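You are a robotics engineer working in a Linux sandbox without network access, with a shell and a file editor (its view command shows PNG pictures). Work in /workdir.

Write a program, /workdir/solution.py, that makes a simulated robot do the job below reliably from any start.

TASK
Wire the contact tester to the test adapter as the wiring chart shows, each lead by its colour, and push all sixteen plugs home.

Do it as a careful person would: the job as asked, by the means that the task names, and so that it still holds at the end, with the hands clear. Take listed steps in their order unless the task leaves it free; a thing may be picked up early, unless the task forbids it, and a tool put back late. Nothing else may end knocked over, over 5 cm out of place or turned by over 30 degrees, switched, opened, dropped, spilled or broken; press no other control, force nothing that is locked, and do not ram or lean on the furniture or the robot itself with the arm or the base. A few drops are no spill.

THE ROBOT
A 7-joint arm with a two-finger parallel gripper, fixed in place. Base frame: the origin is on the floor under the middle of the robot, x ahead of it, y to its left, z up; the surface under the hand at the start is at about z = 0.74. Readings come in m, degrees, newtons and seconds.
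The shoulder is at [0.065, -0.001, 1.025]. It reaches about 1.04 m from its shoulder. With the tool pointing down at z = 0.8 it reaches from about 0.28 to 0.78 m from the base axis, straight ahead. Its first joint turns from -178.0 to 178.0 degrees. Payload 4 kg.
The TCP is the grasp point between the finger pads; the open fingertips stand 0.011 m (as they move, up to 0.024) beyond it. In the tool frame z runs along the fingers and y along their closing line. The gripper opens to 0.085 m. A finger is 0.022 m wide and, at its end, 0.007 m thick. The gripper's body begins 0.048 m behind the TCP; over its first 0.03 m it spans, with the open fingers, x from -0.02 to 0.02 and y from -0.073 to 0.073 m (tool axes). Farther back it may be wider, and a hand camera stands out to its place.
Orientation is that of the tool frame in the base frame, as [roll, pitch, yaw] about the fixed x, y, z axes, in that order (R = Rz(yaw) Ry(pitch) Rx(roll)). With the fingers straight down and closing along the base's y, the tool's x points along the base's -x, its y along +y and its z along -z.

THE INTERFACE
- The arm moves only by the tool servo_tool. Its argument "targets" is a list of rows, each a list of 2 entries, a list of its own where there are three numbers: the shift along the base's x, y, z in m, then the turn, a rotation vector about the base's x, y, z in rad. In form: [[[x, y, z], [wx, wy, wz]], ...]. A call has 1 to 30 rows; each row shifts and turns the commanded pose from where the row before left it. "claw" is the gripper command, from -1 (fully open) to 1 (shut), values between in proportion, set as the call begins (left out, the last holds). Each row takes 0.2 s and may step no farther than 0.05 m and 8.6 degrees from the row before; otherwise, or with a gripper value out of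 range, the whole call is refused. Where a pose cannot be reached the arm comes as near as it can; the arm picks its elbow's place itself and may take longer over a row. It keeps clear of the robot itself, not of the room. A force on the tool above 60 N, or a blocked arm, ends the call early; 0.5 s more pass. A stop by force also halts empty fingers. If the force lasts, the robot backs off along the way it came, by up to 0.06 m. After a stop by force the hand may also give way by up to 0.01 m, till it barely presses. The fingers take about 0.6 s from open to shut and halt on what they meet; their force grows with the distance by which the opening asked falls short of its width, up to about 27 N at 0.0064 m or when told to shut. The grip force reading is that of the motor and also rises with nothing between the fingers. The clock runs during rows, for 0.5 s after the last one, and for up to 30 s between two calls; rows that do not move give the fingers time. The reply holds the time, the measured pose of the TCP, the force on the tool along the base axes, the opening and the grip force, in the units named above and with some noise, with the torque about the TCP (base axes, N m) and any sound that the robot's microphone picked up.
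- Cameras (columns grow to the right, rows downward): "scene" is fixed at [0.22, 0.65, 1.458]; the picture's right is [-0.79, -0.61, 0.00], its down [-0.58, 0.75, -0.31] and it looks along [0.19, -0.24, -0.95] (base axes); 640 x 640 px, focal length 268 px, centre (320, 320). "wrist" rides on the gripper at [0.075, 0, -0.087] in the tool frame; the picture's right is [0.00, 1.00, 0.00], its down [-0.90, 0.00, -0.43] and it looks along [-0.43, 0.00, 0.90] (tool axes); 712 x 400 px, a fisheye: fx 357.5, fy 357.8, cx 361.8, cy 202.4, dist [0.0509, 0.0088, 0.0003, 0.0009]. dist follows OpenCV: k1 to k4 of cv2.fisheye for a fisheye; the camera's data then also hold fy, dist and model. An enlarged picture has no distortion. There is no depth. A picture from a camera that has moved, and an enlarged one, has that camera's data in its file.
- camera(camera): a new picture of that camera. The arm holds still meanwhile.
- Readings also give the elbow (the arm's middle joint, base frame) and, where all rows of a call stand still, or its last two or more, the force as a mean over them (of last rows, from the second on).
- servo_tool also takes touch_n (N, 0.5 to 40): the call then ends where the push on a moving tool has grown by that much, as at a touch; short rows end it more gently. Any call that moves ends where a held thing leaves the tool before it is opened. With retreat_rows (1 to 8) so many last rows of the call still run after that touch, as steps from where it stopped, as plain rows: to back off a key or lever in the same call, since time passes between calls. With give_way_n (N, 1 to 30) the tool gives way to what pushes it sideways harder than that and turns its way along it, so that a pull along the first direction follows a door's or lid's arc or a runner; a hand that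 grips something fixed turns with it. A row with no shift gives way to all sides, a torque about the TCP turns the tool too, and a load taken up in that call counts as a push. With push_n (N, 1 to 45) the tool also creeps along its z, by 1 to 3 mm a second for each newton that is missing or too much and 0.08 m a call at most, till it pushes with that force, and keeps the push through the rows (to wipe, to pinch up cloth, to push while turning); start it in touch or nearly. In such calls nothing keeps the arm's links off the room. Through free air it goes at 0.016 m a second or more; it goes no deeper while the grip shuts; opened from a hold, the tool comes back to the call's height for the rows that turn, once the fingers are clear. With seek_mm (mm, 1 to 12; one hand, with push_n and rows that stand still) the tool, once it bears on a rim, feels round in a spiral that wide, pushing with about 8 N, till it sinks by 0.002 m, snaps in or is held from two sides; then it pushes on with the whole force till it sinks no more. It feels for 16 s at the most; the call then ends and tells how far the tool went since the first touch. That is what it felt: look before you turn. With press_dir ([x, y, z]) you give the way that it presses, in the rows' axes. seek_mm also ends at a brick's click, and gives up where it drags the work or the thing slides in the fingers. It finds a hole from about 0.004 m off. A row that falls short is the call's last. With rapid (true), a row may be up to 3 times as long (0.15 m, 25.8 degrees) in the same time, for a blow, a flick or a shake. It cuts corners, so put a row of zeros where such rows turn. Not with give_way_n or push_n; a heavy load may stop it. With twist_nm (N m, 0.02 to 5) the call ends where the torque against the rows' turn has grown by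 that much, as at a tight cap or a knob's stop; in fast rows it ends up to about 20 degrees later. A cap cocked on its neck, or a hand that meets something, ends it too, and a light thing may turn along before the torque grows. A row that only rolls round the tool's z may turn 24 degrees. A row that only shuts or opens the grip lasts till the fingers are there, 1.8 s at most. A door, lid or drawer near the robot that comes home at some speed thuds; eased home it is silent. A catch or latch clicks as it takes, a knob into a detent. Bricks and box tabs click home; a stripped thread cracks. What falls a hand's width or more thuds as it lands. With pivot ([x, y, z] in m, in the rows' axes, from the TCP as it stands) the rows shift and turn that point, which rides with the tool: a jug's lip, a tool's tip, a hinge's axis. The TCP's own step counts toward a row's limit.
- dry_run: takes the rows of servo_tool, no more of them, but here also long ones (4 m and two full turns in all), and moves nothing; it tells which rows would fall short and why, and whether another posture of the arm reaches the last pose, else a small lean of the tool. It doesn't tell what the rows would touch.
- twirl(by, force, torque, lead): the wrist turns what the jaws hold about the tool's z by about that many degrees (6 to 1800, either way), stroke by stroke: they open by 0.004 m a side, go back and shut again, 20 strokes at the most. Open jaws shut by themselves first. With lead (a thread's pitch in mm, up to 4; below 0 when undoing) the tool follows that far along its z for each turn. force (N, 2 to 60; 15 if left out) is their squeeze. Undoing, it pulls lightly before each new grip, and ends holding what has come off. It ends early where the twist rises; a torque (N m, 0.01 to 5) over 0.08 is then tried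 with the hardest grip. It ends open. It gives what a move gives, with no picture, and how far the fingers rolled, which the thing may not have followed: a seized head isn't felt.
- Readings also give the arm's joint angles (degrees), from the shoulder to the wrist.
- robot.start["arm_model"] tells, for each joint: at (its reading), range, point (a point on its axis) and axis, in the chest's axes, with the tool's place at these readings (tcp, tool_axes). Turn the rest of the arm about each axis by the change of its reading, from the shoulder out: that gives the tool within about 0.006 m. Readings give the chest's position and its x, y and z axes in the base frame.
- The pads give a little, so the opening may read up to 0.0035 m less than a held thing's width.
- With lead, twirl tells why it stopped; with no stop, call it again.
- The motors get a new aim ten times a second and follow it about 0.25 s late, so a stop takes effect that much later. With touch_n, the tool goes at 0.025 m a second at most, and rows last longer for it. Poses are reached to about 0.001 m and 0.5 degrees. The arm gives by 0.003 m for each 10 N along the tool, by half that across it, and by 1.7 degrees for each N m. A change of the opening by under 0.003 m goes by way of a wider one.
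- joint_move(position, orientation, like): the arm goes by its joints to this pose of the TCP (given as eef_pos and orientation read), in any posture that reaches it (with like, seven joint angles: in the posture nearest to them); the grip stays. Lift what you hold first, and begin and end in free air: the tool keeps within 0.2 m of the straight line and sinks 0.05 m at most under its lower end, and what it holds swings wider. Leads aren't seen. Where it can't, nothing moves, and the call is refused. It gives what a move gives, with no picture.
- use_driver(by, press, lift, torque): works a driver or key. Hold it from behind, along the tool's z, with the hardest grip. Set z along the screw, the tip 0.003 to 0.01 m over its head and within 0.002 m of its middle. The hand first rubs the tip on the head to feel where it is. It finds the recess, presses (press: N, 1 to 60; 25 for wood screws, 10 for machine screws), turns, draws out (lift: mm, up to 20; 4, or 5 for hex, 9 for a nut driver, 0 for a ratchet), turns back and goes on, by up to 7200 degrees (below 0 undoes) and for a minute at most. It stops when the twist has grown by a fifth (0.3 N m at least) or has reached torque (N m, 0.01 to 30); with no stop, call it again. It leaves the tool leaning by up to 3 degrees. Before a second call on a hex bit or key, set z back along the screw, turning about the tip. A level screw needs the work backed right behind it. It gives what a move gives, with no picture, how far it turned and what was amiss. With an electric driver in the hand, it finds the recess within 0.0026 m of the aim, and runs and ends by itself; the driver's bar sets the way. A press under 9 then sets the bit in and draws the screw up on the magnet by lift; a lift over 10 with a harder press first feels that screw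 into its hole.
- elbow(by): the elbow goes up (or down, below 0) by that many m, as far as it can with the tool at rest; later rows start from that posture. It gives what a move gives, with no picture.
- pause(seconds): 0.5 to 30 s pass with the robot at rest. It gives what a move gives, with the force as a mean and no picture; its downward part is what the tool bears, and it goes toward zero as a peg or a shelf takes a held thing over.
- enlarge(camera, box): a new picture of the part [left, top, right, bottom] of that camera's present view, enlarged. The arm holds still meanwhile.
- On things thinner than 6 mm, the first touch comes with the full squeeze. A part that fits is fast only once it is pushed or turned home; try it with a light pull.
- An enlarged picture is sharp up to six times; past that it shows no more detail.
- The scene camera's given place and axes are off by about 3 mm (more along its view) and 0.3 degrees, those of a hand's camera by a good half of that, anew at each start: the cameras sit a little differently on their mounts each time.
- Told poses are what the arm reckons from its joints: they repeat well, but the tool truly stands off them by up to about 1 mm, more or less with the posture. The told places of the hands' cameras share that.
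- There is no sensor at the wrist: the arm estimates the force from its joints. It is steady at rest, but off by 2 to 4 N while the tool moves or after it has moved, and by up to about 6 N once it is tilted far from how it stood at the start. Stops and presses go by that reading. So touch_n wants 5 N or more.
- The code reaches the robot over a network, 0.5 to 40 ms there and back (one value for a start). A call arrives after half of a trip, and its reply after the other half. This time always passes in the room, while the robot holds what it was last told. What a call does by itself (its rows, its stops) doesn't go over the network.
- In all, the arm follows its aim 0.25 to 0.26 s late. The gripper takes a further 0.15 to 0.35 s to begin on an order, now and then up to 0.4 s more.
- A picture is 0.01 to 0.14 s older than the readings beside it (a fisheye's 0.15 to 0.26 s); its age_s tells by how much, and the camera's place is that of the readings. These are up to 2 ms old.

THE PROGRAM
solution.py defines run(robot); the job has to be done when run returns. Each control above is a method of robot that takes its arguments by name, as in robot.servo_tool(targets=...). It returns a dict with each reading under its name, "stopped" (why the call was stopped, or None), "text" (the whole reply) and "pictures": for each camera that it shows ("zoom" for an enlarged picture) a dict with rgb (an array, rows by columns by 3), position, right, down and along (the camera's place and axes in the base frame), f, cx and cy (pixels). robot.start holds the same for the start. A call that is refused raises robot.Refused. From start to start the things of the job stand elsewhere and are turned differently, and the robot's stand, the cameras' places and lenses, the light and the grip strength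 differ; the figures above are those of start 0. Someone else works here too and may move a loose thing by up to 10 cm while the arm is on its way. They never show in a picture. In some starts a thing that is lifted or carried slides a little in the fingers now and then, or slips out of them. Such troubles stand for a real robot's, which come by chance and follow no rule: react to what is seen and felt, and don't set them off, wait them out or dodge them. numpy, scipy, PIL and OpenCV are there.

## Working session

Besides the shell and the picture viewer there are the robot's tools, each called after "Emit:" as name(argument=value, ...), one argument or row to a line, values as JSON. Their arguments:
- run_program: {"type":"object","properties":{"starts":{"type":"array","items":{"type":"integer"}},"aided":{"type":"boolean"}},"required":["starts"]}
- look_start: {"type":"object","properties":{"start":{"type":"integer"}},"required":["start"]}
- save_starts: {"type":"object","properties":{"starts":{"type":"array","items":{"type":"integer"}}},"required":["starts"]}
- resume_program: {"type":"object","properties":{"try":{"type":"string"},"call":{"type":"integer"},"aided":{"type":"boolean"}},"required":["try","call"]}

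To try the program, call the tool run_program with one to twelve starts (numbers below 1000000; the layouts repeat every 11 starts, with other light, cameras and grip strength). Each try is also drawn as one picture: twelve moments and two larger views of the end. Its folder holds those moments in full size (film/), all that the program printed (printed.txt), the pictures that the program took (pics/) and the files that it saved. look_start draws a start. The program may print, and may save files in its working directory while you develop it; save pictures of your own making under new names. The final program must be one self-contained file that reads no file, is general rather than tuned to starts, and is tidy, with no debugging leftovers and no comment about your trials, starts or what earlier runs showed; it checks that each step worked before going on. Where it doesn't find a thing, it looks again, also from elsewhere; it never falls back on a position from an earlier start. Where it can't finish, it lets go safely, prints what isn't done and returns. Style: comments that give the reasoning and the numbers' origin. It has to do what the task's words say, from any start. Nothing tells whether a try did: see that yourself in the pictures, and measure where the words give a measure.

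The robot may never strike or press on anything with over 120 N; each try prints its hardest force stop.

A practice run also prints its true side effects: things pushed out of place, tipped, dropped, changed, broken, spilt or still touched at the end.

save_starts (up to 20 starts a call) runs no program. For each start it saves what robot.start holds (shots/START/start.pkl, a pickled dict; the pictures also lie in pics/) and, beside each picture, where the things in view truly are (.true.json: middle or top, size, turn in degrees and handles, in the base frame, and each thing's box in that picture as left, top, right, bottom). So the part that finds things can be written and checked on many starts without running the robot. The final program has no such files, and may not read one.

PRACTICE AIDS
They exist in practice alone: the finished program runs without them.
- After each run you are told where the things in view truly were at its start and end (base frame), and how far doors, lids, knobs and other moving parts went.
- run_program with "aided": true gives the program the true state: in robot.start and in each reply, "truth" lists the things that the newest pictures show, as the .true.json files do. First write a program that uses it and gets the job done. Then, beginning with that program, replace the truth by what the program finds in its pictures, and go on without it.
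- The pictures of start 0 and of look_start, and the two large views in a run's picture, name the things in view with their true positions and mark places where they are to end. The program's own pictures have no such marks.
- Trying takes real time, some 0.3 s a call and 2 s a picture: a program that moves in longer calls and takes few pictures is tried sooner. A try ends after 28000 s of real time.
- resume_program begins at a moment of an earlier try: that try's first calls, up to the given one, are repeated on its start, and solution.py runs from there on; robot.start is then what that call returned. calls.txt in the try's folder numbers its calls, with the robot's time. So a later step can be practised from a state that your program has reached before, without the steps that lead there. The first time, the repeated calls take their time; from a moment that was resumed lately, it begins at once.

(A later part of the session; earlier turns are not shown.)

```bash
cd /workdir; cat src/25_see.py src/30_bench.py src/35_chart.py
```

```text
# ---------------------------------------------------------------------------
# Fitting by edges and by colours
# ---------------------------------------------------------------------------
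def climb(score, x, steps, halvings):
    """Pattern search for a maximum. `score` takes an array with a parameter set in each row."""
    moves = np.array(list(itertools.product((0, -1, 1), repeat=len(x))))
    moves = moves[np.count_nonzero(moves, axis=1) <= 3] * np.asarray(steps)
    for _ in range(halvings + 1):
        for _ in range(12):
            values = score(x + moves)
            x = x + moves[values.argmax()]
            if values.argmax() == 0:
                break
        moves = moves / 2
    return x, values.max()


def edge_map(view, sigma):
    """Colour gradients, scaled so that a step by a tenth of the brightness gives about 1."""
    gy, gx = np.gradient(blur(np.log(view.rgb + 25.0), sigma), axis=(0, 1))
    gain = np.float32(25 * np.hypot(sigma, 1))
    return gx * gain, gy * gain


def edge_support(view, edges, points, normals):
    """0 to 1 for each point: is there an edge across this (unit) normal in the picture?"""
    px = view.pixel(points)
    n = unit(view.pixel(points + 0.0005 * normals) - px).astype(np.float32)
    gx, gy = sample(edges[0], px), sample(edges[1], px)
    across = norm(gx * n[..., :1] + gy * n[..., 1:])
    along = norm(gy * n[..., :1] - gx * n[..., 1:])
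    strength = np.maximum(across - along, 0)
    return strength / (strength + 2)


def ramp(x, zero, one):
    return np.clip((x - zero) / (one - zero), 0, 1)


def in_sight(view):
    """1 where a wrist picture shows the room, 0 where the fingers are in the way."""
    mask = np.ones(view.rgb.shape[:2], np.float32)
    p, R = view.tool
    for box in finger_boxes(view.opening):
        px = view.pixel(p + box[CORNERS] @ R.T)
        cv2.fillConvexPoly(mask, cv2.convexHull(px.astype(np.int32)), 0)
    return cv2.erode(mask, np.ones((7, 7)))


def balanced(view):
    """The picture in neutral light, judged by the bench's large surfaces of known colour."""
    surfaces = [((-0.40, -0.06), (-0.18, 0.28), 0, (107, 150, 154)),
                ((0.39, 0.72), (-0.18, 0.28), 0, (107, 150, 154)),
                ((-0.06, 0.39), (-0.19, -0.15), 0, (107, 150, 154)),
                ((-0.02, 0.145), (-0.11, 0.03), PANEL_Z, (218, 213, 199)),
                ((0.18, 0.345), (-0.11, 0.02), PANEL_Z, (160, 163, 177))]
    gains, weights = [np.zeros(3)], [1e-9]
    for xs, ys, z, colour in surfaces:
        points = np.column_stack(grid(np.arange(*xs, 0.004), np.arange(*ys, 0.004), [z]))
        px = view.pixel(points)
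        px = px[sample(view.known, px) > 0.99]
        if len(px) > 10:
            gains.append(np.log(colour / (np.median(sample(view.rgb, px), axis=0) + 0.5)))
            weights.append(float(len(px)) ** 2)
    return blur(view.rgb, 0.8) * np.exp(np.average(gains, 0, weights)).astype(np.float32)


def paint_map(view, colour):
    """0 to 1 for each pixel: is it of this lead's colour? The plugs' sheen adds white, which
    leaves the hue as it is, so hue decides; white and black are the greyless extremes."""
    if not view.paints:
        view.known = in_sight(view)
        view.neutral = balanced(view)
    if colour not in view.paints:
        hue, saturation, value = cv2.split(cv2.cvtColor(view.neutral, cv2.COLOR_RGB2HSV))
        red, _, blue = cv2.split(blur(view.neutral, 1) + 1)
        if colour == "white":       # the tester is cream: 9 % less blue than red
            fit = ramp(value, 120, 145) * ramp(saturation, 0.2, 0.13) * ramp(blue / red, 0.935, 0.965)
        elif colour == "black":     # grey on top; its flanks mirror the mat, but darker than shadows
            across = int(0.022 * view.f / view.place[2])
            shade = value / (cv2.morphologyEx(value, cv2.MORPH_CLOSE, np.ones((across, across))) + 1)
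            fit = np.maximum(ramp(value, 120, 100) * ramp(saturation, 0.17, 0.1),
                             ramp(value, 110, 90) * ramp(saturation, 0.5, 0.4) * ramp(shade, 0.58, 0.48))
        else:
            low, high, pale = {"red": (-22, 10, 0.35), "orange": (12, 35, 0.45),
                               "yellow": (38, 68, 0.45), "green": (105, 162, 0.28),
                               "blue": (208, 242, 0.33), "purple": (250, 300, 0.28)}[colour]
            off = abs(wrap(hue - (low + high) / 2)) - (high - low) / 2
            fit = ramp(off, 2, -2) * ramp(saturation, pale - 0.06, pale + 0.06) * ramp(value, 35, 55)
        view.paints[colour] = (fit * view.known).astype(np.float32)
    return view.paints[colour]


# ---------------------------------------------------------------------------
# Finding the bench and calibrating the wrist camera on its sockets
# ---------------------------------------------------------------------------
MAT_HEIGHT = 0.74       # "about", says the job; the calibration refines it


def find_panel(picture):
    """The bench's origin and frame, to about 1 cm, from the pattern of the sixteen rings in
    a scene picture."""
    cell, half = 0.003, 66      # a ring is 6 cells wide; the pattern fits in 132 cells

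    def spots(rgb):
        light = np.log(rgb.astype(np.float32) + 15)
        return np.clip(blur(light, 1) - blur(light, 3.5), -0.25, 0.25)

    xs, ys = np.arange(-0.4, 1.1, cell), np.arange(-1.0, 1.0, cell)     # the arm's reach
    seen = spots(View(picture, *told_pose(picture)).plan(xs, ys, MAT_HEIGHT + PANEL_Z))

    def match(heading):
        frame = turn(np.radians(heading) * UP)
        pattern = np.full((2 * half, 2 * half, 3), (190, 190, 180), np.uint8)
        for socket, paint in zip(SOCKETS.values(), list(PAINTS.values()) + [(80, 80, 78)] * 8):
            at = ((frame @ (socket - PANEL_MIDDLE))[:2] / cell + half) * 16
            cv2.circle(pattern, at.astype(int).tolist(), int(RING_R / cell * 16), paint, -1,
                       cv2.LINE_AA, 4)
        _, score, _, (i, j) = cv2.minMaxLoc(cv2.matchTemplate(seen, spots(pattern), cv2.TM_CCORR))
        middle = np.array([xs[i + half], ys[j + half], MAT_HEIGHT + PANEL_Z])
        return score, heading, middle - frame @ PANEL_MIDDLE, frame

    rough = max(match(heading) for heading in range(-180, 180, 3))[1]
    return max(match(rough + d) for d in np.arange(-2, 2.1, 0.5))[2:]


def find_ring(view, near, search):
    """The pixel of the socket whose ring lies within `search` of a point, or None."""
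    cell = 0.00025
    offsets = np.arange(-round((search + 0.012) / cell), round((search + 0.012) / cell) + 1) * cell
    if not view.inside(near + level(np.arange(0, 360, 45.0)) * (search + 0.012)).all():
        return None
    patch = blur(np.log(view.plan(near[0] + offsets, near[1] + offsets, near[2]) + 20.0), 1)
    gy, gx = np.gradient(patch, axis=(0, 1))
    # Edge directions as doubled angles, so that light-to-dark and dark-to-light count alike.
    edges = np.sum((gx + 1j * gy) ** 2, axis=2)
    edges /= abs(edges) + 0.03 ** 2
    around = np.add.outer(1j * np.arange(-47, 48), np.arange(-47, 48)) * cell
    weight = np.exp(-((abs(around) - RING_R) / 0.0005) ** 2)
    circle = weight / weight.sum() * np.exp(2j * np.angle(around))
    fit = cv2.matchTemplate(*[np.dstack([a.real, a.imag]).astype(np.float32)
                              for a in (edges, circle)], cv2.TM_CCORR)
    if fit.max() < 0.55:        # under about three quarters of the rim are in sight
        return None
    j, i = ndimage.center_of_mass(np.maximum(fit - 0.8 * fit.max(), 0))
    return view.pixel(near + [offsets[47] + i * cell, offsets[47] + j * cell, 0])


def camera_by_fingers(pictures, mount):
    """The camera's place in the tool frame, from the grey flanks of the wide open finger pads.
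    They lie at x = 11 mm, from 1.6 to 6.5 mm behind the gripping faces, and are 37.5 mm long."""
    tip, face = fingertip(FULL_OPENING), 0.04265
    marks = [((0.011, side * (face + y), tip - z), EY) for side in (-1, 1)
             for y in (0.0016, 0.0065) for z in np.linspace(0.008, 0.035, 6)]
    marks += [((0.011, side * (face + y), tip - z), UP) for side in (-1, 1)
              for y in np.linspace(0.0022, 0.006, 4) for z in (0.0047, 0.0375)]
    points, normals = np.array(marks).transpose(1, 0, 2)
    views = [View(picture, *mount) for picture in pictures]

    def scorer(sigma):
        maps = [edge_map(view, sigma) for view in views]
        # An edge's normal in the picture is square to the edge and to the line of sight.
        across = unit(np.cross(np.cross(normals, EX), points - mount[0]))
        return lambda x: np.mean([edge_support(view, edges, points - x[:, None], across).mean(axis=1)
                                  for view, edges in zip(views, maps)], axis=0)

    tries = np.column_stack(grid(*[np.arange(-0.006, 0.0061, 0.0005)] * 3))
    shift, value = climb(scorer(1.0), tries[scorer(2.0)(tries).argmax()], [0.0003] * 3, 3)
    log("fingers", mount[0], mount[0] + shift, value)  #D
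    return mount[0] + shift


def adjust(arm, sightings):
    """Fits the bench's pose and the camera's aim to sightings (picture, socket, pixel). Each
    picture may be off a little by itself, as the arm is. Returns the median error in pixels."""
    origin, frame = arm.origin, arm.frame
    pictures = {id(picture): picture for picture, _, _ in sightings}

    def errors(x):
        arm.origin, arm.frame = origin + x[:3], turn(x[3] * UP) @ frame
        arm.mount = arm.mount[0], turn(x[4:7]) @ arm.told_mount[1]
        views = {key: arm.wrist_view(picture) for key, picture in pictures.items()}
        offsets = dict(zip(pictures, x[7:].reshape(-1, 3)))
        misses = [views[id(picture)].pixel(socket + offsets[id(picture)]) - px
                  for picture, socket, px in sightings]
        # Weighed against a pixel: 0.2 degrees of the told aim, 0.7 mm of the told place.
        return np.concatenate([*misses, x[4:7] / 0.0035, x[7:] / 0.0007])

    best = least_squares(errors, np.zeros(7 + 3 * len(pictures)), x_scale=0.001, loss="soft_l1").x
    log("   offs", (best[4:] * 1000).round(1))  #D
    return np.median(norm(errors(best)[:2 * len(sightings)].reshape(-1, 2)))


def calibrate(arm, scene):
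    """Sets the arm's bench frame and camera mount from views of the sockets."""
    arm.origin, arm.frame = find_panel(scene)
    sightings, pictures = [], []
    for heading, dip in [(140, 75), (90, 72), (40, 75)]:
        arm.travel([arm.viewpoint(PANEL_MIDDLE, 0.32, tool_axes(heading, dip), above=6)],
                   opening=FULL_OPENING, rest=2)
        pictures.append(arm.snap(PANEL_MIDDLE, 400))
        view = arm.wrist_view(pictures[-1])
        search = 0.005 if sightings else 0.018
        found = [(pictures[-1], socket, find_ring(view, socket, search)) for socket in SOCKETS.values()]
        sightings += [sighting for sighting in found if sighting[2] is not None]
        if len(sightings) < 8:
            raise Trouble("the sockets aren't where the scene camera suggested")
        adjust(arm, sightings)
    arm.mount = camera_by_fingers(pictures, arm.mount), arm.mount[1]
    error = adjust(arm, sightings)
    log("calib", len(sightings), error, arm.origin, heading_of(arm.frame[:, 0]), arm.shoulder)  #D
    if len(sightings) < 24 or error > 1.5:
        raise Trouble("the wrist camera's views of the sockets don't agree")


# ---------------------------------------------------------------------------
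# Reading the chart: two columns of four lines, each with digit, colour bar and letter
# ---------------------------------------------------------------------------
DIGIT_SHAPES = """
..#######  .+#####..  .+#####..  ..+#####.  +#######+  .+#####+.  #########  .+#####+.
#########  ####+####  ####.###+  ..######.  +###++++.  ####.###+  +++++####  ####+####
...+#####  ###+.+###  ###..+###  ..######.  +###++...  ###..+##+  .....###+  ###..+###
...+#####  .++..####  ....####.  .##+.###.  +#######+  ###+.++..  ....###+.  +#######+
....#####  ....###+.  ....####.  .##..###.  +##+.+###  #########  ...####..  +#######+
....#####  ..+####..  +++..+###  ###..###.  +++..+###  ###+.+###  ..####...  ###..+###
....#####  .####....  ###..+###  #########  ###+.+###  ###..+###  .+###....  ###..+###
....#####  .####++++  ####+####  #########  ####+###+  ####+###+  .####....  ####+####
....#####  +########  .+#####..  .....###.  .+#####+.  .+#####+.  .###+....  .+#####+."""
LETTER_SHAPES = """
.+#####..  ########.  .+#####+.  ########.  #########  #########  .+#####+.  ###...###
.######+.  ###+.####  ####+####  ####+####  #####++++  #####++++  ####+####  ###+.+###
.###.###.  ###+.+###  ###+.+###  ###+.+###  ####+....  ####+....  ###+.+###  ###+.+###
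.###.###.  ########.  ###+..+++  ###+..###  #####+++.  ########+  ###+.....  #########
+##+.###.  ########.  ###+.....  ###+..###  #########  #########  ###+.####  #########
+##+.###.  ###+.+###  ###+..###  ###+.+###  ####+....  ####+....  ###+.+###  ###+.+###
########+  ###+.+###  ###+.+###  ###+.+###  ####.....  ####+....  ###..+###  ###+.+###
###+.+###  ####+####  ####+####  ####+###+  ####+++++  ####+....  ####+####  ###+.+###
###...###  #######+.  .+#####+.  ########.  #########  ####+....  .+####+##  ###+..###"""


def best_order(misfits, limit):
    """Gives each row its own column, as every socket and every lead appears once on the chart."""
    rows, columns = linear_sum_assignment(misfits)
    log("chart", misfits[rows, columns].round(3), np.sort(misfits, axis=1)[:, 1].round(3))  #D
    if misfits[rows, columns].max() > limit:
        raise Trouble("the chart can't be read")
    return columns


def read_glyphs(ink, boxes, shapes):
    shapes = np.array([[[".+#".index(c) / 2 for c in word] for word in line.split()]
                       for line in shapes.strip().splitlines()]).transpose(1, 0, 2)
    glyphs = np.array([cv2.resize(ink[y:y + h, x:x + w], (9, 9), interpolation=cv2.INTER_AREA)
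                       for x, y, w, h in boxes])
    return best_order(np.mean((glyphs[:, None] - shapes) ** 2, axis=(2, 3)), 0.1)


def read_chart(view):
    """The two sockets of each lead, by its colour."""
    across, up = np.meshgrid(np.arange(-0.06, CHART_WIDTH + 0.06, 0.0005), np.arange(CHART_HEIGHT, 0.03, -0.0005))
    sheet = blur(sample(view.rgb, view.pixel(CHART_CORNER + across[..., None] * EX + up[..., None] * CHART_UP)), 1)
    sheet /= cv2.morphologyEx(sheet, cv2.MORPH_CLOSE, np.ones((45, 45))) + 1    # the paper becomes 1
    ink = (sheet.max(axis=2) < 0.55).astype(np.float32)
    # The sockets' names are the only print that is about 20 mm wide and 39 mm tall.
    boxes = sorted(tuple(box[:4]) for box in cv2.connectedComponentsWithStats(ink.astype(np.uint8))[2]
                   if 22 < box[2] < 54 and 64 < box[3] < 92)
    if len(boxes) != 16:
        raise Trouble("the chart isn't wholly in sight")
    columns = [sorted(boxes[i:i + 4], key=lambda box: box[1]) for i in range(0, 16, 4)]
    digits, letters = columns[0] + columns[2], columns[1] + columns[3]
    bars = np.array([sheet[y + h * 3 // 4, x + w + 40:end - 40].mean(axis=0)
                     for (x, y, w, h), (end, *_) in zip(digits, letters)])
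    colours = best_order(norm(bars[:, None] - np.array(list(PAINTS.values())) / 220), 0.35)
    return {list(PAINTS)[c]: ("12345678"[d], "ABCDEFGH"[a]) for c, d, a in zip(
        colours, read_glyphs(ink, digits, DIGIT_SHAPES), read_glyphs(ink, letters, LETTER_SHAPES))}
```

```bash
cd /workdir; cat src/40_plugs.py
```

```text
# ---------------------------------------------------------------------------
# Plugs in pictures
# ---------------------------------------------------------------------------
class Plug:
    """The middle of a plug's body, and the unit vector toward its pin."""

    def __init__(self, centre, axis, score=0.0):
        self.centre, self.axis, self.score = centre, axis, score

    def at(self, s):
        return self.centre + s * self.axis

    def in_tool(self, p, R):
        return Plug((self.centre - p) @ R, self.axis @ R)

    def distance(self, points):
        q = points - self.centre
        return norm(q - np.clip(q @ self.axis, TAIL_END, PIN_END)[..., None] * self.axis)

    def __repr__(self): return "Plug(%s h%.0f up%.0f s%.2f)" % ((self.centre * 1000).round(1), heading_of(self.axis), np.degrees(np.arcsin(self.axis[2])), self.score)  #D


def probes(along, across):
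    return np.array([(*s, side * w, side * d) for s in along for w, d in across for side in (-1, 1)])


# Where a plug's outline must (True) and mustn't show its colour. A place is given along the
# axis and across it, each as (multiple of the body's apparent half size, metres added).
OUTLINE = [(True, probes([(-0.6, 0), (-0.2, 0), (0.2, 0), (0.6, 0)], [(1, -0.0012), (0.3, 0)])),
           (False, probes([(-0.6, 0), (-0.2, 0), (0.2, 0), (0.6, 0)], [(1, 0.0014)])),
           (True, probes([(1, -0.0015), (-1, 0.002)], [(0.5, 0)])),
           (False, probes([(1, 0.0015), (1, 0.004)], [(0, 0.0034)])),       # beside the pin
           (True, probes([(0, -0.021), (0, -0.024)], [(0, 0.002)])),        # the tail
           (False, probes([(-1, -0.003), (-1, -0.007)], [(0, 0.006)])),
           (True, probes([(0, -0.029), (0, -0.032), (0, -0.036)], [(0, 0)]))]   # the wire


def plug_scorer(views, colour):
    """A function of centres and axes that tells how well (0 to 1) the views show such a plug."""
    maps = [np.dstack([blur(paint_map(view, colour), 0.0006 * view.f / view.place[2]), view.known])
            for view in views]
    table = np.vstack([places for _, places in OUTLINE])
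    cuts = np.cumsum([0] + [len(places) for _, places in OUTLINE[:-1]])
    wanted = np.array([present for present, _ in OUTLINE])

    def score(centres, axes, least_views=2):
        total, count = 0.0, 0.0
        side = unit(np.cross(UP + 1e-3 * EX, axes))     # plugs come to rest on a flat
        for view, image in zip(views, maps):
            sight = unit(centres - view.place)
            across = np.cross(axes, sight)
            sine, across = np.maximum(norm(across), 0.3), unit(across)
            width = BODY_ROUND + (BODY_SIDE - BODY_ROUND) * (
                abs(dot(across, side)) + abs(dot(across, np.cross(axes, side))))
            length = BODY_HALF - BODY_ROUND + (
                BODY_ROUND + (width - BODY_ROUND) * abs(dot(axes, sight))) / sine
            s = table[:, 0] * length[:, None] + table[:, 1]
            w = table[:, 2] * width[:, None] + table[:, 3]
            points = centres[:, None] + s[..., None] * axes[:, None] + w[..., None] * across[:, None]
            seen = sample(image, view.pixel(points))
            sums = np.add.reduceat(seen, cuts, axis=1)
            share = np.minimum((sums[..., 0] + 0.05) / (sums[..., 1] + 0.1), 1)
            fit = np.prod(0.1 + 0.9 * np.where(wanted, share, 1 - share), axis=1) ** 0.5
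            weight = ramp(seen[..., 1].mean(axis=1), 0.7, 0.9)
            total, count = total + weight * np.log(fit), count + weight
        return np.exp(total / (count + 1e-6)) * ramp(count, least_views - 1, least_views)

    return score


def sunk(centres, axes):
    """How deep plugs in these poses would stick in the fixed things."""
    s, radius = np.array([(PIN_END, 0.001), (0.012, BODY_SIDE), (-0.012, BODY_SIDE), (TAIL_END, 0.002)]).T
    return np.max(radius - room_at(centres[:, None] + s[:, None] * axes[:, None]), axis=1)


def refine_plug(score, plug, reach=0.002):
    """The best pose near a guess. Height and tilt show only weakly from above, so a plug that
    fits nearly as well lying flat on the mat or on a box is taken to do so."""
    side = unit(np.cross(UP + 1e-3 * EX, plug.axis))
    swings = np.array([side, np.cross(plug.axis, side)])

    def free(x):
        centres, axes = x[:, :3], unit(plug.axis + x[:, 3:] @ swings)
        return score(centres, axes) * ramp(sunk(centres, axes), 0.012, 0.001)

    x, value = climb(free, np.append(plug.centre, [0, 0]), [reach, reach, 2 * reach, 0.1, 0.2], 3)
    plug = Plug(x[:3], unit(plug.axis + x[3:] @ swings), value)
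    z = BODY_SIDE + PANEL_Z * (plug.centre[2] > PANEL_Z)
    if abs(plug.centre[2] - z) < 0.01 and abs(plug.axis[2]) < 0.6:
        x, value = climb(lambda x: score(np.insert(x[:, :2], 2, z, axis=1), level(x[:, 2])),
                         np.append(plug.centre[:2], heading_of(plug.axis)), [reach, reach, 6], 3)
        if value > plug.score - 0.05:
            return Plug(np.append(x[:2], z), level(x[2]), value)
    return plug


def find_plugs(views, colour):
    """The loose plugs of a colour that two or more views show, in any pose, the best first."""
    score, guesses = plug_scorer(views, colour), []
    view = views[0]
    mask = cv2.morphologyEx((paint_map(view, colour) > 0.5).astype(np.uint8), cv2.MORPH_CLOSE,
                            np.ones((3, 3)))
    depth = cv2.distanceTransform(mask, cv2.DIST_L2, 5)
    scale = view.f * abs(view.axes[2, 2]) / view.place[2]   # pixels per metre on the mat
    # A plug is a patch too thick for a wire and too thin for a box or the chart.
    thick = (depth > 0.0033 * scale) & (ndimage.maximum_filter(depth, int(0.016 * scale)) < 0.014 * scale)
    peaks = blur(depth * thick, 0.005 * scale)
    rows, columns = np.nonzero(thick & (peaks == ndimage.maximum_filter(peaks, int(0.012 * scale))))
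    heading, rise = grid(np.arange(0, 360, 12.0), np.radians([-80, -60, -40, -20, 0, 20, 45]))
    axes = np.tile(level(heading) * np.cos(rise)[:, None] + UP * np.sin(rise)[:, None], (4, 1))
    shifts = np.repeat([-0.006, -0.002, 0.002, 0.006], len(heading))[:, None] * axes
    solid = [blur(paint_map(v, colour), 0.003 * scale) + 0.6 * (1 - v.known) for v in views[1:]]
    spots = np.column_stack([columns, rows]) + 0.5
    for spot in spots[np.unique(spots // (0.006 * scale), axis=0, return_index=True)[1]]:
        line = view.at_height(spot, np.arange(-0.3, 0.14, 0.003))
        agree = np.mean([sample(image, v.pixel(line)) for v, image in zip(views[1:], solid)], axis=0)
        agree *= room_at(line) > -0.003
        tops = np.nonzero((agree == ndimage.maximum_filter(agree, 9)) & (agree > 0.55))[0]
        for centre in line[tops[np.argsort(-agree[tops])[:3]]]:
            values = score(centre + shifts, axes) * ramp(sunk(centre + shifts, axes), 0.016, 0.005)
            best = values.argmax()
            guesses.append(Plug(centre + shifts[best], axes[best], values[best]))
    guesses = sorted(guesses, key=lambda plug: -plug.score)[:12]
    found, plugs = [refine_plug(score, guess) for guess in guesses if guess.score > 0.15], []
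    for plug in sorted(found, key=lambda plug: -plug.score):
        # A patch in a picture can belong to one plug only.
        if plug.score > 0.4 and all(norm(v.pixel(plug.centre) - v.pixel(other.centre)) > 0.008 * scale
                                    for other in plugs for v in views):
            plugs.append(plug)
    return plugs


class Clutter:
    """Points of the wires and of the plugs that lie on the mat. Only what all views show in the
    same place counts, which leaves out wires in the air."""

    def __init__(self, views):
        xs, ys = np.arange(MAT[0], MAT[3], 0.0015), np.arange(MAT[1], MAT[4], 0.0015)
        leads = [np.max([paint_map(view, colour) for colour in PAINTS], axis=0) for view in views]

        def lying(z, grow):
            known = np.array([view.plan(xs, ys, z, view.known) > 0.99 for view in views])
            lead = np.array([cv2.dilate(view.plan(xs, ys, z, image), np.ones((grow, grow))) > 0.5
                             for view, image in zip(views, leads)])
            return (np.all(lead | ~known, axis=0) & known.any(axis=0)).astype(np.uint8)

        def points(mask, z):
            j, i = np.nonzero(mask[::2, ::2])
            found = np.column_stack([xs[2 * i], ys[2 * j], np.full(len(i), z)])
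            return found[room_at(found + 0.01 * UP) > 0.002]

        disc = cv2.getStructuringElement(cv2.MORPH_ELLIPSE, (7, 7))
        self.wires = points(lying(0.002, 2), 0.003)
        bodies = cv2.morphologyEx(lying(BODY_SIDE, 1), cv2.MORPH_OPEN, disc)
        self.plugs = points(bodies, 2 * BODY_SIDE - 0.001)

    def around(self, plug):
        """Wire points and plug points, without those of this plug and of its wire's start."""
        stub = Plug(plug.at(-0.03), plug.axis)
        return [points[(plug.distance(points) > 0.0105) & (stub.distance(points) > 0.007)]
                for points in (self.wires, self.plugs)]


def pitched(pitch):
    """Tool-frame unit vector, `pitch` degrees from the tool's z toward its x."""
    return level(pitch)[..., [1, 2, 0]]


def pitch_of(held):
    return np.degrees(np.arctan2(held.axis[0], held.axis[2]))


def held_outline():
    """A plug's outline as points on spheres: (along the axis, radius, bearing from the pin, share
    of the body's flats, weight). The pads hide the body's flanks."""
    end, tail = BODY_HALF - BODY_ROUND, (-0.0205, -0.0225, -0.0245)
    half = [(PIN_END - 0.0016, 0.0015, b, 0, 3) for b in (8, 25, 45)]
    half += [(s, 0.0019, 90, 0, 1) for s in (0.025, 0.0275, 0.030)]
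    half += [(s, np.interp(s, (TAIL_END, -BODY_HALF), (0.00275, 0.0045)), 100, 0, 1.5) for s in tail]
    half += [(end, BODY_ROUND, 0.01, share, 3) for share in (0.4, 0.7, 1)]
    half += [(np.sign(90 - b) * end, BODY_ROUND, b, 1, 2) for b in (20, 45, 130, 150)]
    return np.array(half + [(s, r, -b, share, weight) for s, r, b, share, weight in half]).T[..., None]


def held_scorer(view, sharpness):
    """A function of tool-frame centres and axes that tells how much (0 to 1) of such a plug's
    outline the view shows, with its edges blurred by `sharpness` (m)."""
    p, R = view.tool
    eye = (view.place - p) @ R
    edges = edge_map(view, sharpness * view.f / norm(0.02 * UP - eye))
    s, radius, bearing, share, weight = held_outline()
    ahead, aside = np.cos(np.radians(bearing)), np.sin(np.radians(bearing))

    def score(centres, axes, roll):
        centre, axis = centres[:, None], axes[:, None]
        sight = unit(centre + s * axis - eye)
        across = unit(np.cross(sight, axis))
        normals = ahead * np.cross(across, sight) + aside * across
        toward = unit(np.cross(EY, axis))
        side = np.cross(axis, toward)
        flats = [np.cos(a) * toward + np.sin(a) * side for a in np.radians([roll, roll + 90])]
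        corner = (BODY_SIDE - BODY_ROUND) * sum(np.sign(dot(normals, n))[..., None] * n for n in flats)
        corner = (share > 0) * (corner - (1 - share) * dot(corner, side)[..., None] * side)
        points = centre + s * axis + corner + radius * normals
        return edge_support(view, edges, p + points @ R.T, normals @ R.T) @ weight[:, 0] / weight.sum()

    return score


def measure_held(view, guess, play):
    """The pose of the held plug in the tool frame. The pads leave it two shifts and a swivel;
    the place of its tip and the apparent lengths of pin and body fix these. `play` scales how
    far from the guess it is sought: 1 is 5 mm and 8 degrees."""
    p, R = view.tool
    eye, start = (view.place - p) @ R, guess.at(PIN_END)
    away = unit((start - eye) * [1, 0, 1])
    doubt = np.array([0.012, 0.004, 8, 0.003, 0.2]) * play
    coarse, fine = held_scorer(view, 0.00035), held_scorer(view, 0.00013)

    def pose(x):
        tip = start + x[:, :1] * np.cross(EY, away) + x[:, 1:2] * away + x[:, 3:4] * EY
        axis = unit(pitched(pitch_of(guess) + x[:, 2]) + (guess.axis[1] + x[:, 4:]) * EY)
        return tip - PIN_END * axis, axis

    def merit(score, roll):
        return lambda x: score(*pose(x), roll) - 0.02 * norm(x / doubt) ** 2

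    tries = np.column_stack(grid(*[np.arange(-round(n * play), round(n * play) + 1) * step for n, step
                                   in [(10, 0.0005), (2, 0.002), (3, 2.5)]], [0], [0]))
    results = []
    for roll in rolls(view.opening):
        for x in tries[np.argsort(-merit(coarse, roll)(tries))[:6]]:
            x, _ = climb(merit(coarse, roll), x, [0.0002, 0.0007, 1.2, 0.0003, 0.01], 0)
            results.append(climb(merit(fine, roll), x, [0.0001, 0.0005, 0.9, 0.0001, 0.004], 2))
    x, value = max(results, key=lambda result: result[1])
    return Plug(*(a[0] for a in pose(x[None])), value)


def rolls(opening):
    """How far a plug may be turned from lying flat against the pads, if it holds them so far apart."""
    width = (opening / 2 - BODY_ROUND) / (BODY_SIDE - BODY_ROUND)
    roll = 45 - np.degrees(np.arccos(np.clip(width, 1, np.sqrt(2)) / np.sqrt(2)))
    return (roll, -roll) if roll > 10 else (0,)


def search_held(view):
    """The pose of a plug that may sit anywhere between the pads."""
    x, z, pitch = grid(np.arange(-0.02, 0.02, 0.0008), np.arange(0.004, 0.034, 0.004), np.arange(-10, 125, 4.0))
    centres, axes = np.column_stack([x, 0 * x, z]), pitched(pitch)
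    values = held_scorer(view, 0.00045)(centres, axes, rolls(view.opening)[0])
    bests = [np.argmax(values * (pitch // 27 == band)) for band in np.unique(pitch // 27)]
    return max((measure_held(view, Plug(centres[i], axes[i]), 0.8) for i in bests),
               key=lambda plug: plug.score)
```

```bash
cd /workdir; sed -n 1,250p src/50_work.py
```

```text
# ---------------------------------------------------------------------------
# Handling plugs
# ---------------------------------------------------------------------------
# A plug lies level but goes in upright, so it is swivelled in the fingers till it points nearly
# along them. At this pitch the camera still sees the pin, and stays above the plugged wires.
WORK_PITCH = 12.0
LIGHT_GRIP = 0.011      # an opening 2 mm under a plug's width squeezes it with about 8 N
FLOOR_Z = PANEL_Z - 0.0006      # the rings stand a little proud of what the pin feels
PICK_OPENING = 0.022    # 4.5 mm of play beside a plug, and room to its twin
OVER_WIRES = 0.135      # plugged wires arch up to about 0.12 above the mat
LEAD_REACH = 0.30       # between the plugs' tails; the wire is 0.40 long
LEAD_HANG = 0.43        # from a held plug's tail down to the other one's tip
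SIDES = np.array([(-0.13, -0.01, 0), (0.45, -0.01, 0)])     # the open mat beside the boxes
Grasp = collections.namedtuple("Grasp", "cost p R opening")


def grip_point(pitch):
    """The tool-frame place of the middle of a plug's body, held with its axis `pitch` degrees
    from the tool's z toward x. The pads' leading corner reaches 4.5 mm past the axis, which is
    2 mm short of the mat, and their tips stay behind the body's front."""
    c, s = np.cos(np.radians(pitch)), np.sin(np.radians(pitch))
    x = -0.0085 * c * np.sign(s)
    z = fingertip(2 * BODY_SIDE) - (0.0045 - (0.011 - abs(x)) * abs(c)) / abs(s)
    return np.stack([x + 0.001 * s * c, 0 * x, z + 0.001 * c * c], axis=-1)


class Worker:
    def __init__(self, arm):
        self.arm = arm
        self.plugged = {}       # socket name: colour
        self.headings = {}      # socket name: the hand's heading as the plug went in
        self.misses = []        # grasps that didn't work
        self.views = []         # the latest views of the place being worked at
        self.held = None        # the plug in the fingers, in the tool frame

    def standing(self):
        """Points on the plugs that stand in their sockets."""
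        shape = np.column_stack(grid([-0.006, 0.006], [-0.006, 0.006], [0.015, 0.03, 0.045]))
        return np.vstack([np.zeros((0, 3))] + [SOCKETS[name] + shape for name in self.plugged])

    def arches(self):
        """Points where the wires of the standing plugs may arch."""
        shape = np.column_stack(grid([-0.024, 0, 0.024], [-0.024, 0, 0.024], [0.05, 0.07]))
        return np.vstack([np.zeros((0, 3))] + [SOCKETS[name] + shape for name in self.plugged])

    # ----- getting about -----

    def route(self, p, R, height=OVER_WIRES, point=None):
        """Stations to a tool pose: up, across with `point` (the fingertips if None) at that
        height or more, and down. If the straight way isn't free, it bends toward the robot."""
        arm = self.arm
        point = fingertip(0) * UP if point is None else point
        ends = [(q + UP * max(0, height - (q + Q @ point)[2]), Q) for q, Q in (arm.aim, (p, R))]
        across = arm.path(ends[1:], point, start=ends[0])
        options = []
        for inward, up in itertools.product((0, 0.04, 0.08, 0.13, -0.05, -0.1), (0, 0.05)):
            vias = [(q + up * UP + inward * unit((arm.shoulder - q) * [1, 1, 0]), Q)
                    for q, Q in (across[len(across) // 4], across[len(across) * 3 // 4])]
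            stations = [ends[0]] + (vias if inward or up else []) + [ends[1]]
            ps, Rs = map(np.array, zip(*arm.path(stations[1:], point, start=ends[0])))
            room = min(arm.ease(ps, Rs).min() + 0.1, (clearance(ps, Rs, arm.opening).min() - 0.005) / 0.01,
                       1 - 2 * crowding(ps, Rs, hand_boxes(arm.opening), self.arches()).max() ** 0.5)
            options.append((room, stations))
            if room > 0:
                break
        room, stations = max(options, key=lambda option: option[0])
        if room < 0: log("ROUTE tight", room)  #D
        return stations + [(p, R)]

    def go(self, p, R, height=OVER_WIRES, point=None, **options):
        point = fingertip(0) * UP if point is None else point
        self.arm.travel(self.route(p, R, height, point), point, **options)

    def roll_to(self, p, R):
        """How far joint 7 has to turn to reach these poses."""
        return abs(self.arm.posture(p, R)[1][6] - self.arm.posture(*self.arm.aim)[1][6])

    def survey(self, target, sight=-UP, distance=0.37, wide=EY):
        """Two views of a place, 9 cm apart, as nearly as the arm can along `sight` and with
        the picture's width along `wide`."""
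        arm = self.arm
        heading, dip = grid(np.arange(-60, 250, 10.0), np.arange(15, 101, 5.0))
        R = tool_axes(heading, dip)
        p = arm.viewpoint(target, distance, R, above=11)[0]
        looking = unit(target - p - R @ arm.mount[0])
        # Shifted both across and along the picture, so that edges of any direction give depth.
        shift = 0.04 * R[..., 1] + 0.02 * level(heading)
        ease = np.minimum(arm.ease(p - shift, R), arm.ease(p + shift, R))
        room = np.minimum(clearance(p - shift, R, FULL_OPENING), clearance(p + shift, R, FULL_OPENING))
        cost = (np.degrees(np.arccos(looking @ unit(sight))) / 10 + self.roll_to(p, R) / 90 - ease
                + 2 * norm(np.cross(R[..., 1], wide)) + 100 * ((ease < 0.1) | (room < 0.02)))
        i = cost.argmin()
        log("survey", target, heading[i], dip[i], cost[i])  #D
        self.views = []
        for place in sorted([p[i] - shift[i], p[i] + shift[i]], key=lambda q: norm(q - arm.aim[0])):
            self.go(place, R[i], opening=FULL_OPENING)
            self.views.append(arm.look(target))
        return self.views

    # ----- picking up -----

    def plan_grasp(self, plug, clutter):
        """The best tool pose for a plug. Square grips with the pin toward the camera are preferred;
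        failing that any will do, even askew (the closing pads turn the plug) or leaning sideways."""
        arm = self.arm
        steep = abs(plug.axis[2]) > 0.7
        pitch, skew, lean, lift = grid(
            [30, 45, 55, 65, 75, 90, 100, -55, -65, -75, -90, -100],
            [0, -15, 15, -28, 28, -40, 40],
            np.arange(-180, 180, 20) if steep else [0, -10, 10, -20, 20, -30, 30], [0, 0.002, 0.004])
        down = turn(np.radians(lean)[:, None] * plug.axis) @ unit(
            np.cross(np.cross(UP + 1e-3 * EX, plug.axis), plug.axis))
        ahead = turn(np.radians(skew)[:, None] * down) @ plug.axis
        a = np.radians(abs(pitch))[:, None]
        z = ahead * np.cos(a) + down * np.sin(a)
        x = (ahead * np.sin(a) - down * np.cos(a)) * np.sign(pitch)[:, None]
        R = np.stack([x, np.cross(z, x), z], axis=-1)
        p = plug.centre - lift[:, None] * down - np.einsum("nij,nj->ni", R, grip_point(pitch))
        opening = PICK_OPENING + 0.00035 * abs(skew)
        ease = arm.ease(p, R)
        cost = (abs(abs(pitch) - 60) / 20 + 4 * (pitch < 0) + (skew / 16) ** 2
                + lift / 0.0012 + 3 * (1 - ease) + (0 if steep else abs(lean) / 6))
        cost += 2 * (abs(pitch) > 90)
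        for miss in self.misses:
            cost += 3 * (norm(p - miss.p) < 0.02) * (1 + (norm(turn_of(R @ miss.R.T)) < 0.3))
        ok = np.nonzero((ease > 0.05) & (z[:, 2] < -0.3))[0]
        wires, plugs = (points[norm(points - plug.centre) < 0.15] for points in clutter.around(plug))
        for width in np.unique(opening[ok]):
            i = ok[opening[ok] == width]
            for rise in (0, 0.03, 0.06):
                cost[i] += 100 * (clearance(p[i] + rise * UP, R[i], width) < 0.0005)
                i = i[cost[i] < 100]
            boxes = hand_boxes(width)
            between = (-0.011, -width / 2 - 0.007, -0.014, 0.011, width / 2 + 0.007, 0.023)
            cost[i] += np.minimum(crowding(p[i], R[i], boxes, plugs), 20) * 0.7
            cost[i] += np.minimum(crowding(p[i], R[i], between, wires), 6) * 0.7
            cost[i] += 100 * crowding(p[i], R[i], boxes, self.standing())
            cost[i] += 2 * np.sqrt(crowding(p[i], R[i], boxes, self.arches()))
        if not len(ok) or cost[ok].min() >= 100:
            return None
        i = ok[cost[ok].argmin()]
        log("  grasp", plug, "pitch", pitch[i], "skew", skew[i], "lean", lean[i], "lift", lift[i], "ease", ease[i], "cost", cost[i])  #D
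        return Grasp(cost[i], p[i], R[i], opening[i])

    def pick(self, colour, plug, grasp, clutter):
        """Takes a plug that the survey found, after a last look from just above it."""
        arm = self.arm
        self.go(grasp.p + 0.055 * UP, grasp.R, opening=0.05)
        close = arm.look(plug.centre, 260)
        plug = refine_plug(plug_scorer(self.views + [close], colour), plug)
        still = plug_scorer([close], colour)(plug.centre[None], plug.axis[None], 1)[0]
        log("  close", plug, still)  #D
        if still < 0.3 or plug.score < 0.35:
            raise Trouble("the plug is no longer where it was seen")
        grasp = self.plan_grasp(plug, clutter)
        if grasp is None:
            raise Trouble("the fingers can't get at the plug")
        self.misses.append(grasp)       # till it has worked
        arm.grip(grasp.opening)
        self.go(grasp.p + 0.018 * UP, grasp.R, height=plug.centre[2] + 0.03)
        if arm.move(grasp.p, grasp.R, step=0.004, touch_n=6):
            short = (arm.pose[0] - grasp.p)[2]
            log("  touched", short)  #D
            if short > 0.005:
                raise Trouble("something lies under the fingers")
            arm.move(arm.pose[0] + 0.001 * UP)
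        elif arm.pose[0][2] > grasp.p[2] + 0.001:
            arm.move(arm.aim[0] + grasp.p - arm.pose[0])
        arm.grip(0)
        log("  gripped", arm.opening, arm.pose[0] - grasp.p, arm.force, arm.joints, arm.reply["finger_force"])  #D
        self.expect_plug()
        held = plug.in_tool(*arm.pose)
        self.held = Plug(held.centre * [1, 0, 1], unit(held.axis * [1, 0, 1]))

    def expect_plug(self):
        if not 0.012 < self.arm.opening < 0.019:    # across the flats up to across the edges
            self.held = None
            raise Trouble("the fingers don't hold the plug's body")

    def check_held(self, play=1.0, size=220):
        """Corrects the held plug's pose by a picture, if that shows it clearly enough."""
        self.expect_plug()
        p, R = self.arm.pose
        view = self.arm.look(p + R @ self.held.at(0.012), size)
        held = measure_held(view, self.held, play)
        if held.score < 0.62:       # wrong poses reach about 0.5
            other = search_held(view)
            held = other if other.score > held.score + 0.03 else held
        log("  held", (held.centre * 1000).round(1), round(pitch_of(held), 1), round(held.score, 2), "moved", ((held.at(PIN_END) - self.held.at(PIN_END)) * 1000).round(1), round(pitch_of(held) - pitch_of(self.held), 1), self.arm.opening, "guess", *self.held.centre, pitch_of(self.held))  #D
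        if held.score > 0.45:
            self.held = held
        return view

    def swivel(self):
        """Turns the plug in the fingers to the working pitch, by easing its tip against the side
        wall of the nearer box (they are screwed down). A hard grip would stick and jump."""
        arm, held = self.arm, self.held
        x, into = (TESTER[0], EX) if arm.pose[0][0] < PANEL_MIDDLE[0] else (ADAPTER[3], -EX)
        facing = 1 if pitch_of(held) > WORK_PITCH else -1      # is the camera toward the wall?
        # The plug turns about a point some 4 mm behind the middle of what the pads cover.
        pivot = held.at(-0.004)
        pitch = np.linspace(pitch_of(held), WORK_PITCH, 11)
        # Its slope from upright: over 70 degrees it would slide, under 18 its body would touch.
        slope = np.linspace(np.interp(facing * pitch[0], (18, 55, 75, 90), (18, 55, 55, 70)), 18, 11)
        R = tool_axes(heading_of(facing * into) + 0 * pitch, 90 + pitch - facing * slope)
        tips = pivot + (PIN_END + 0.004) * pitched(pitch)
        # The arm gives 1 mm for each newton. Without that allowance the tip slides up the wall.
        give = np.interp(np.arange(11), (0, 2, 5, 10), (0.003, 0.006, 0.005, 0.0015))[:, None] * into
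        p = np.array([x, 0, 0.030]) + give - np.einsum("nij,nj->ni", R, tips)

        def cost(y):
            q = p + y * EY
            ease, boxes = arm.ease(q, R).min(), hand_boxes(arm.opening)
            return (abs(y - arm.pose[0][1]) / 0.06 + 2 * (1 - ease) + 100 * (ease < 0)
                    + 100 * (clearance(q - 0.004 * into, R, arm.opening).min() < 0)
                    + 10 * crowding(q, R, boxes, self.standing()).max()
                    + np.sqrt(crowding(q, R, boxes, self.arches()).max()))

        y = min(np.arange(-0.11, 0.075, 0.011), key=cost)
        log("  swivel", y, cost(y), pitch[0])  #D
        p += y * EY
        near = (x * EX - self.pin_tip()) @ into > 0 and abs(y - self.pin_tip()[1]) < 0.12
        self.go(p[0] - 0.016 * into, R[0], 0.065 if near else OVER_WIRES, tips[0], step=0.03)
        self.expect_plug()
        arm.grip(LIGHT_GRIP)
        arm.follow(arm.path([(p[0], R[0])], step=0.005) + list(zip(p[1:], R[1:])), rest=1)
        q, Q = arm.pose
        gap = (x * EX - q - Q @ pivot) @ into - 0.001
        axis = into * gap - UP * np.sqrt(max((PIN_END + 0.004) ** 2 - gap ** 2, 0))
        axis = unit(axis @ Q * [1, 0, 1])
        self.held = Plug(pivot + 0.004 * axis, axis)
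        log("  swivelled", (q - p[-1]) * 1000, arm.force, pitch_of(self.held), arm.opening)  #D
        arm.grip(0)
        arm.travel([(p[-1] - 0.016 * into, R[-1]), (p[-1] - 0.03 * into + 0.025 * UP, R[-1])], step=0.015)
        self.check_held(1.2)

    def straight(self):
        """Does the held plug point along the fingers, and stand far enough out of them?"""
        return -6 < pitch_of(self.held) < 27 and self.held.centre[2] > 0.012

    def straighten(self):
        for _ in range(3):
            self.swivel()
            if self.straight():
                return
        raise Trouble("the plug doesn't swivel")

    def haul(self, over, side):
        """Lifts the whole lead by the held plug, straight up over a place, and lays its other
        plug on the open mat with the pin pointing away from the robot."""
```

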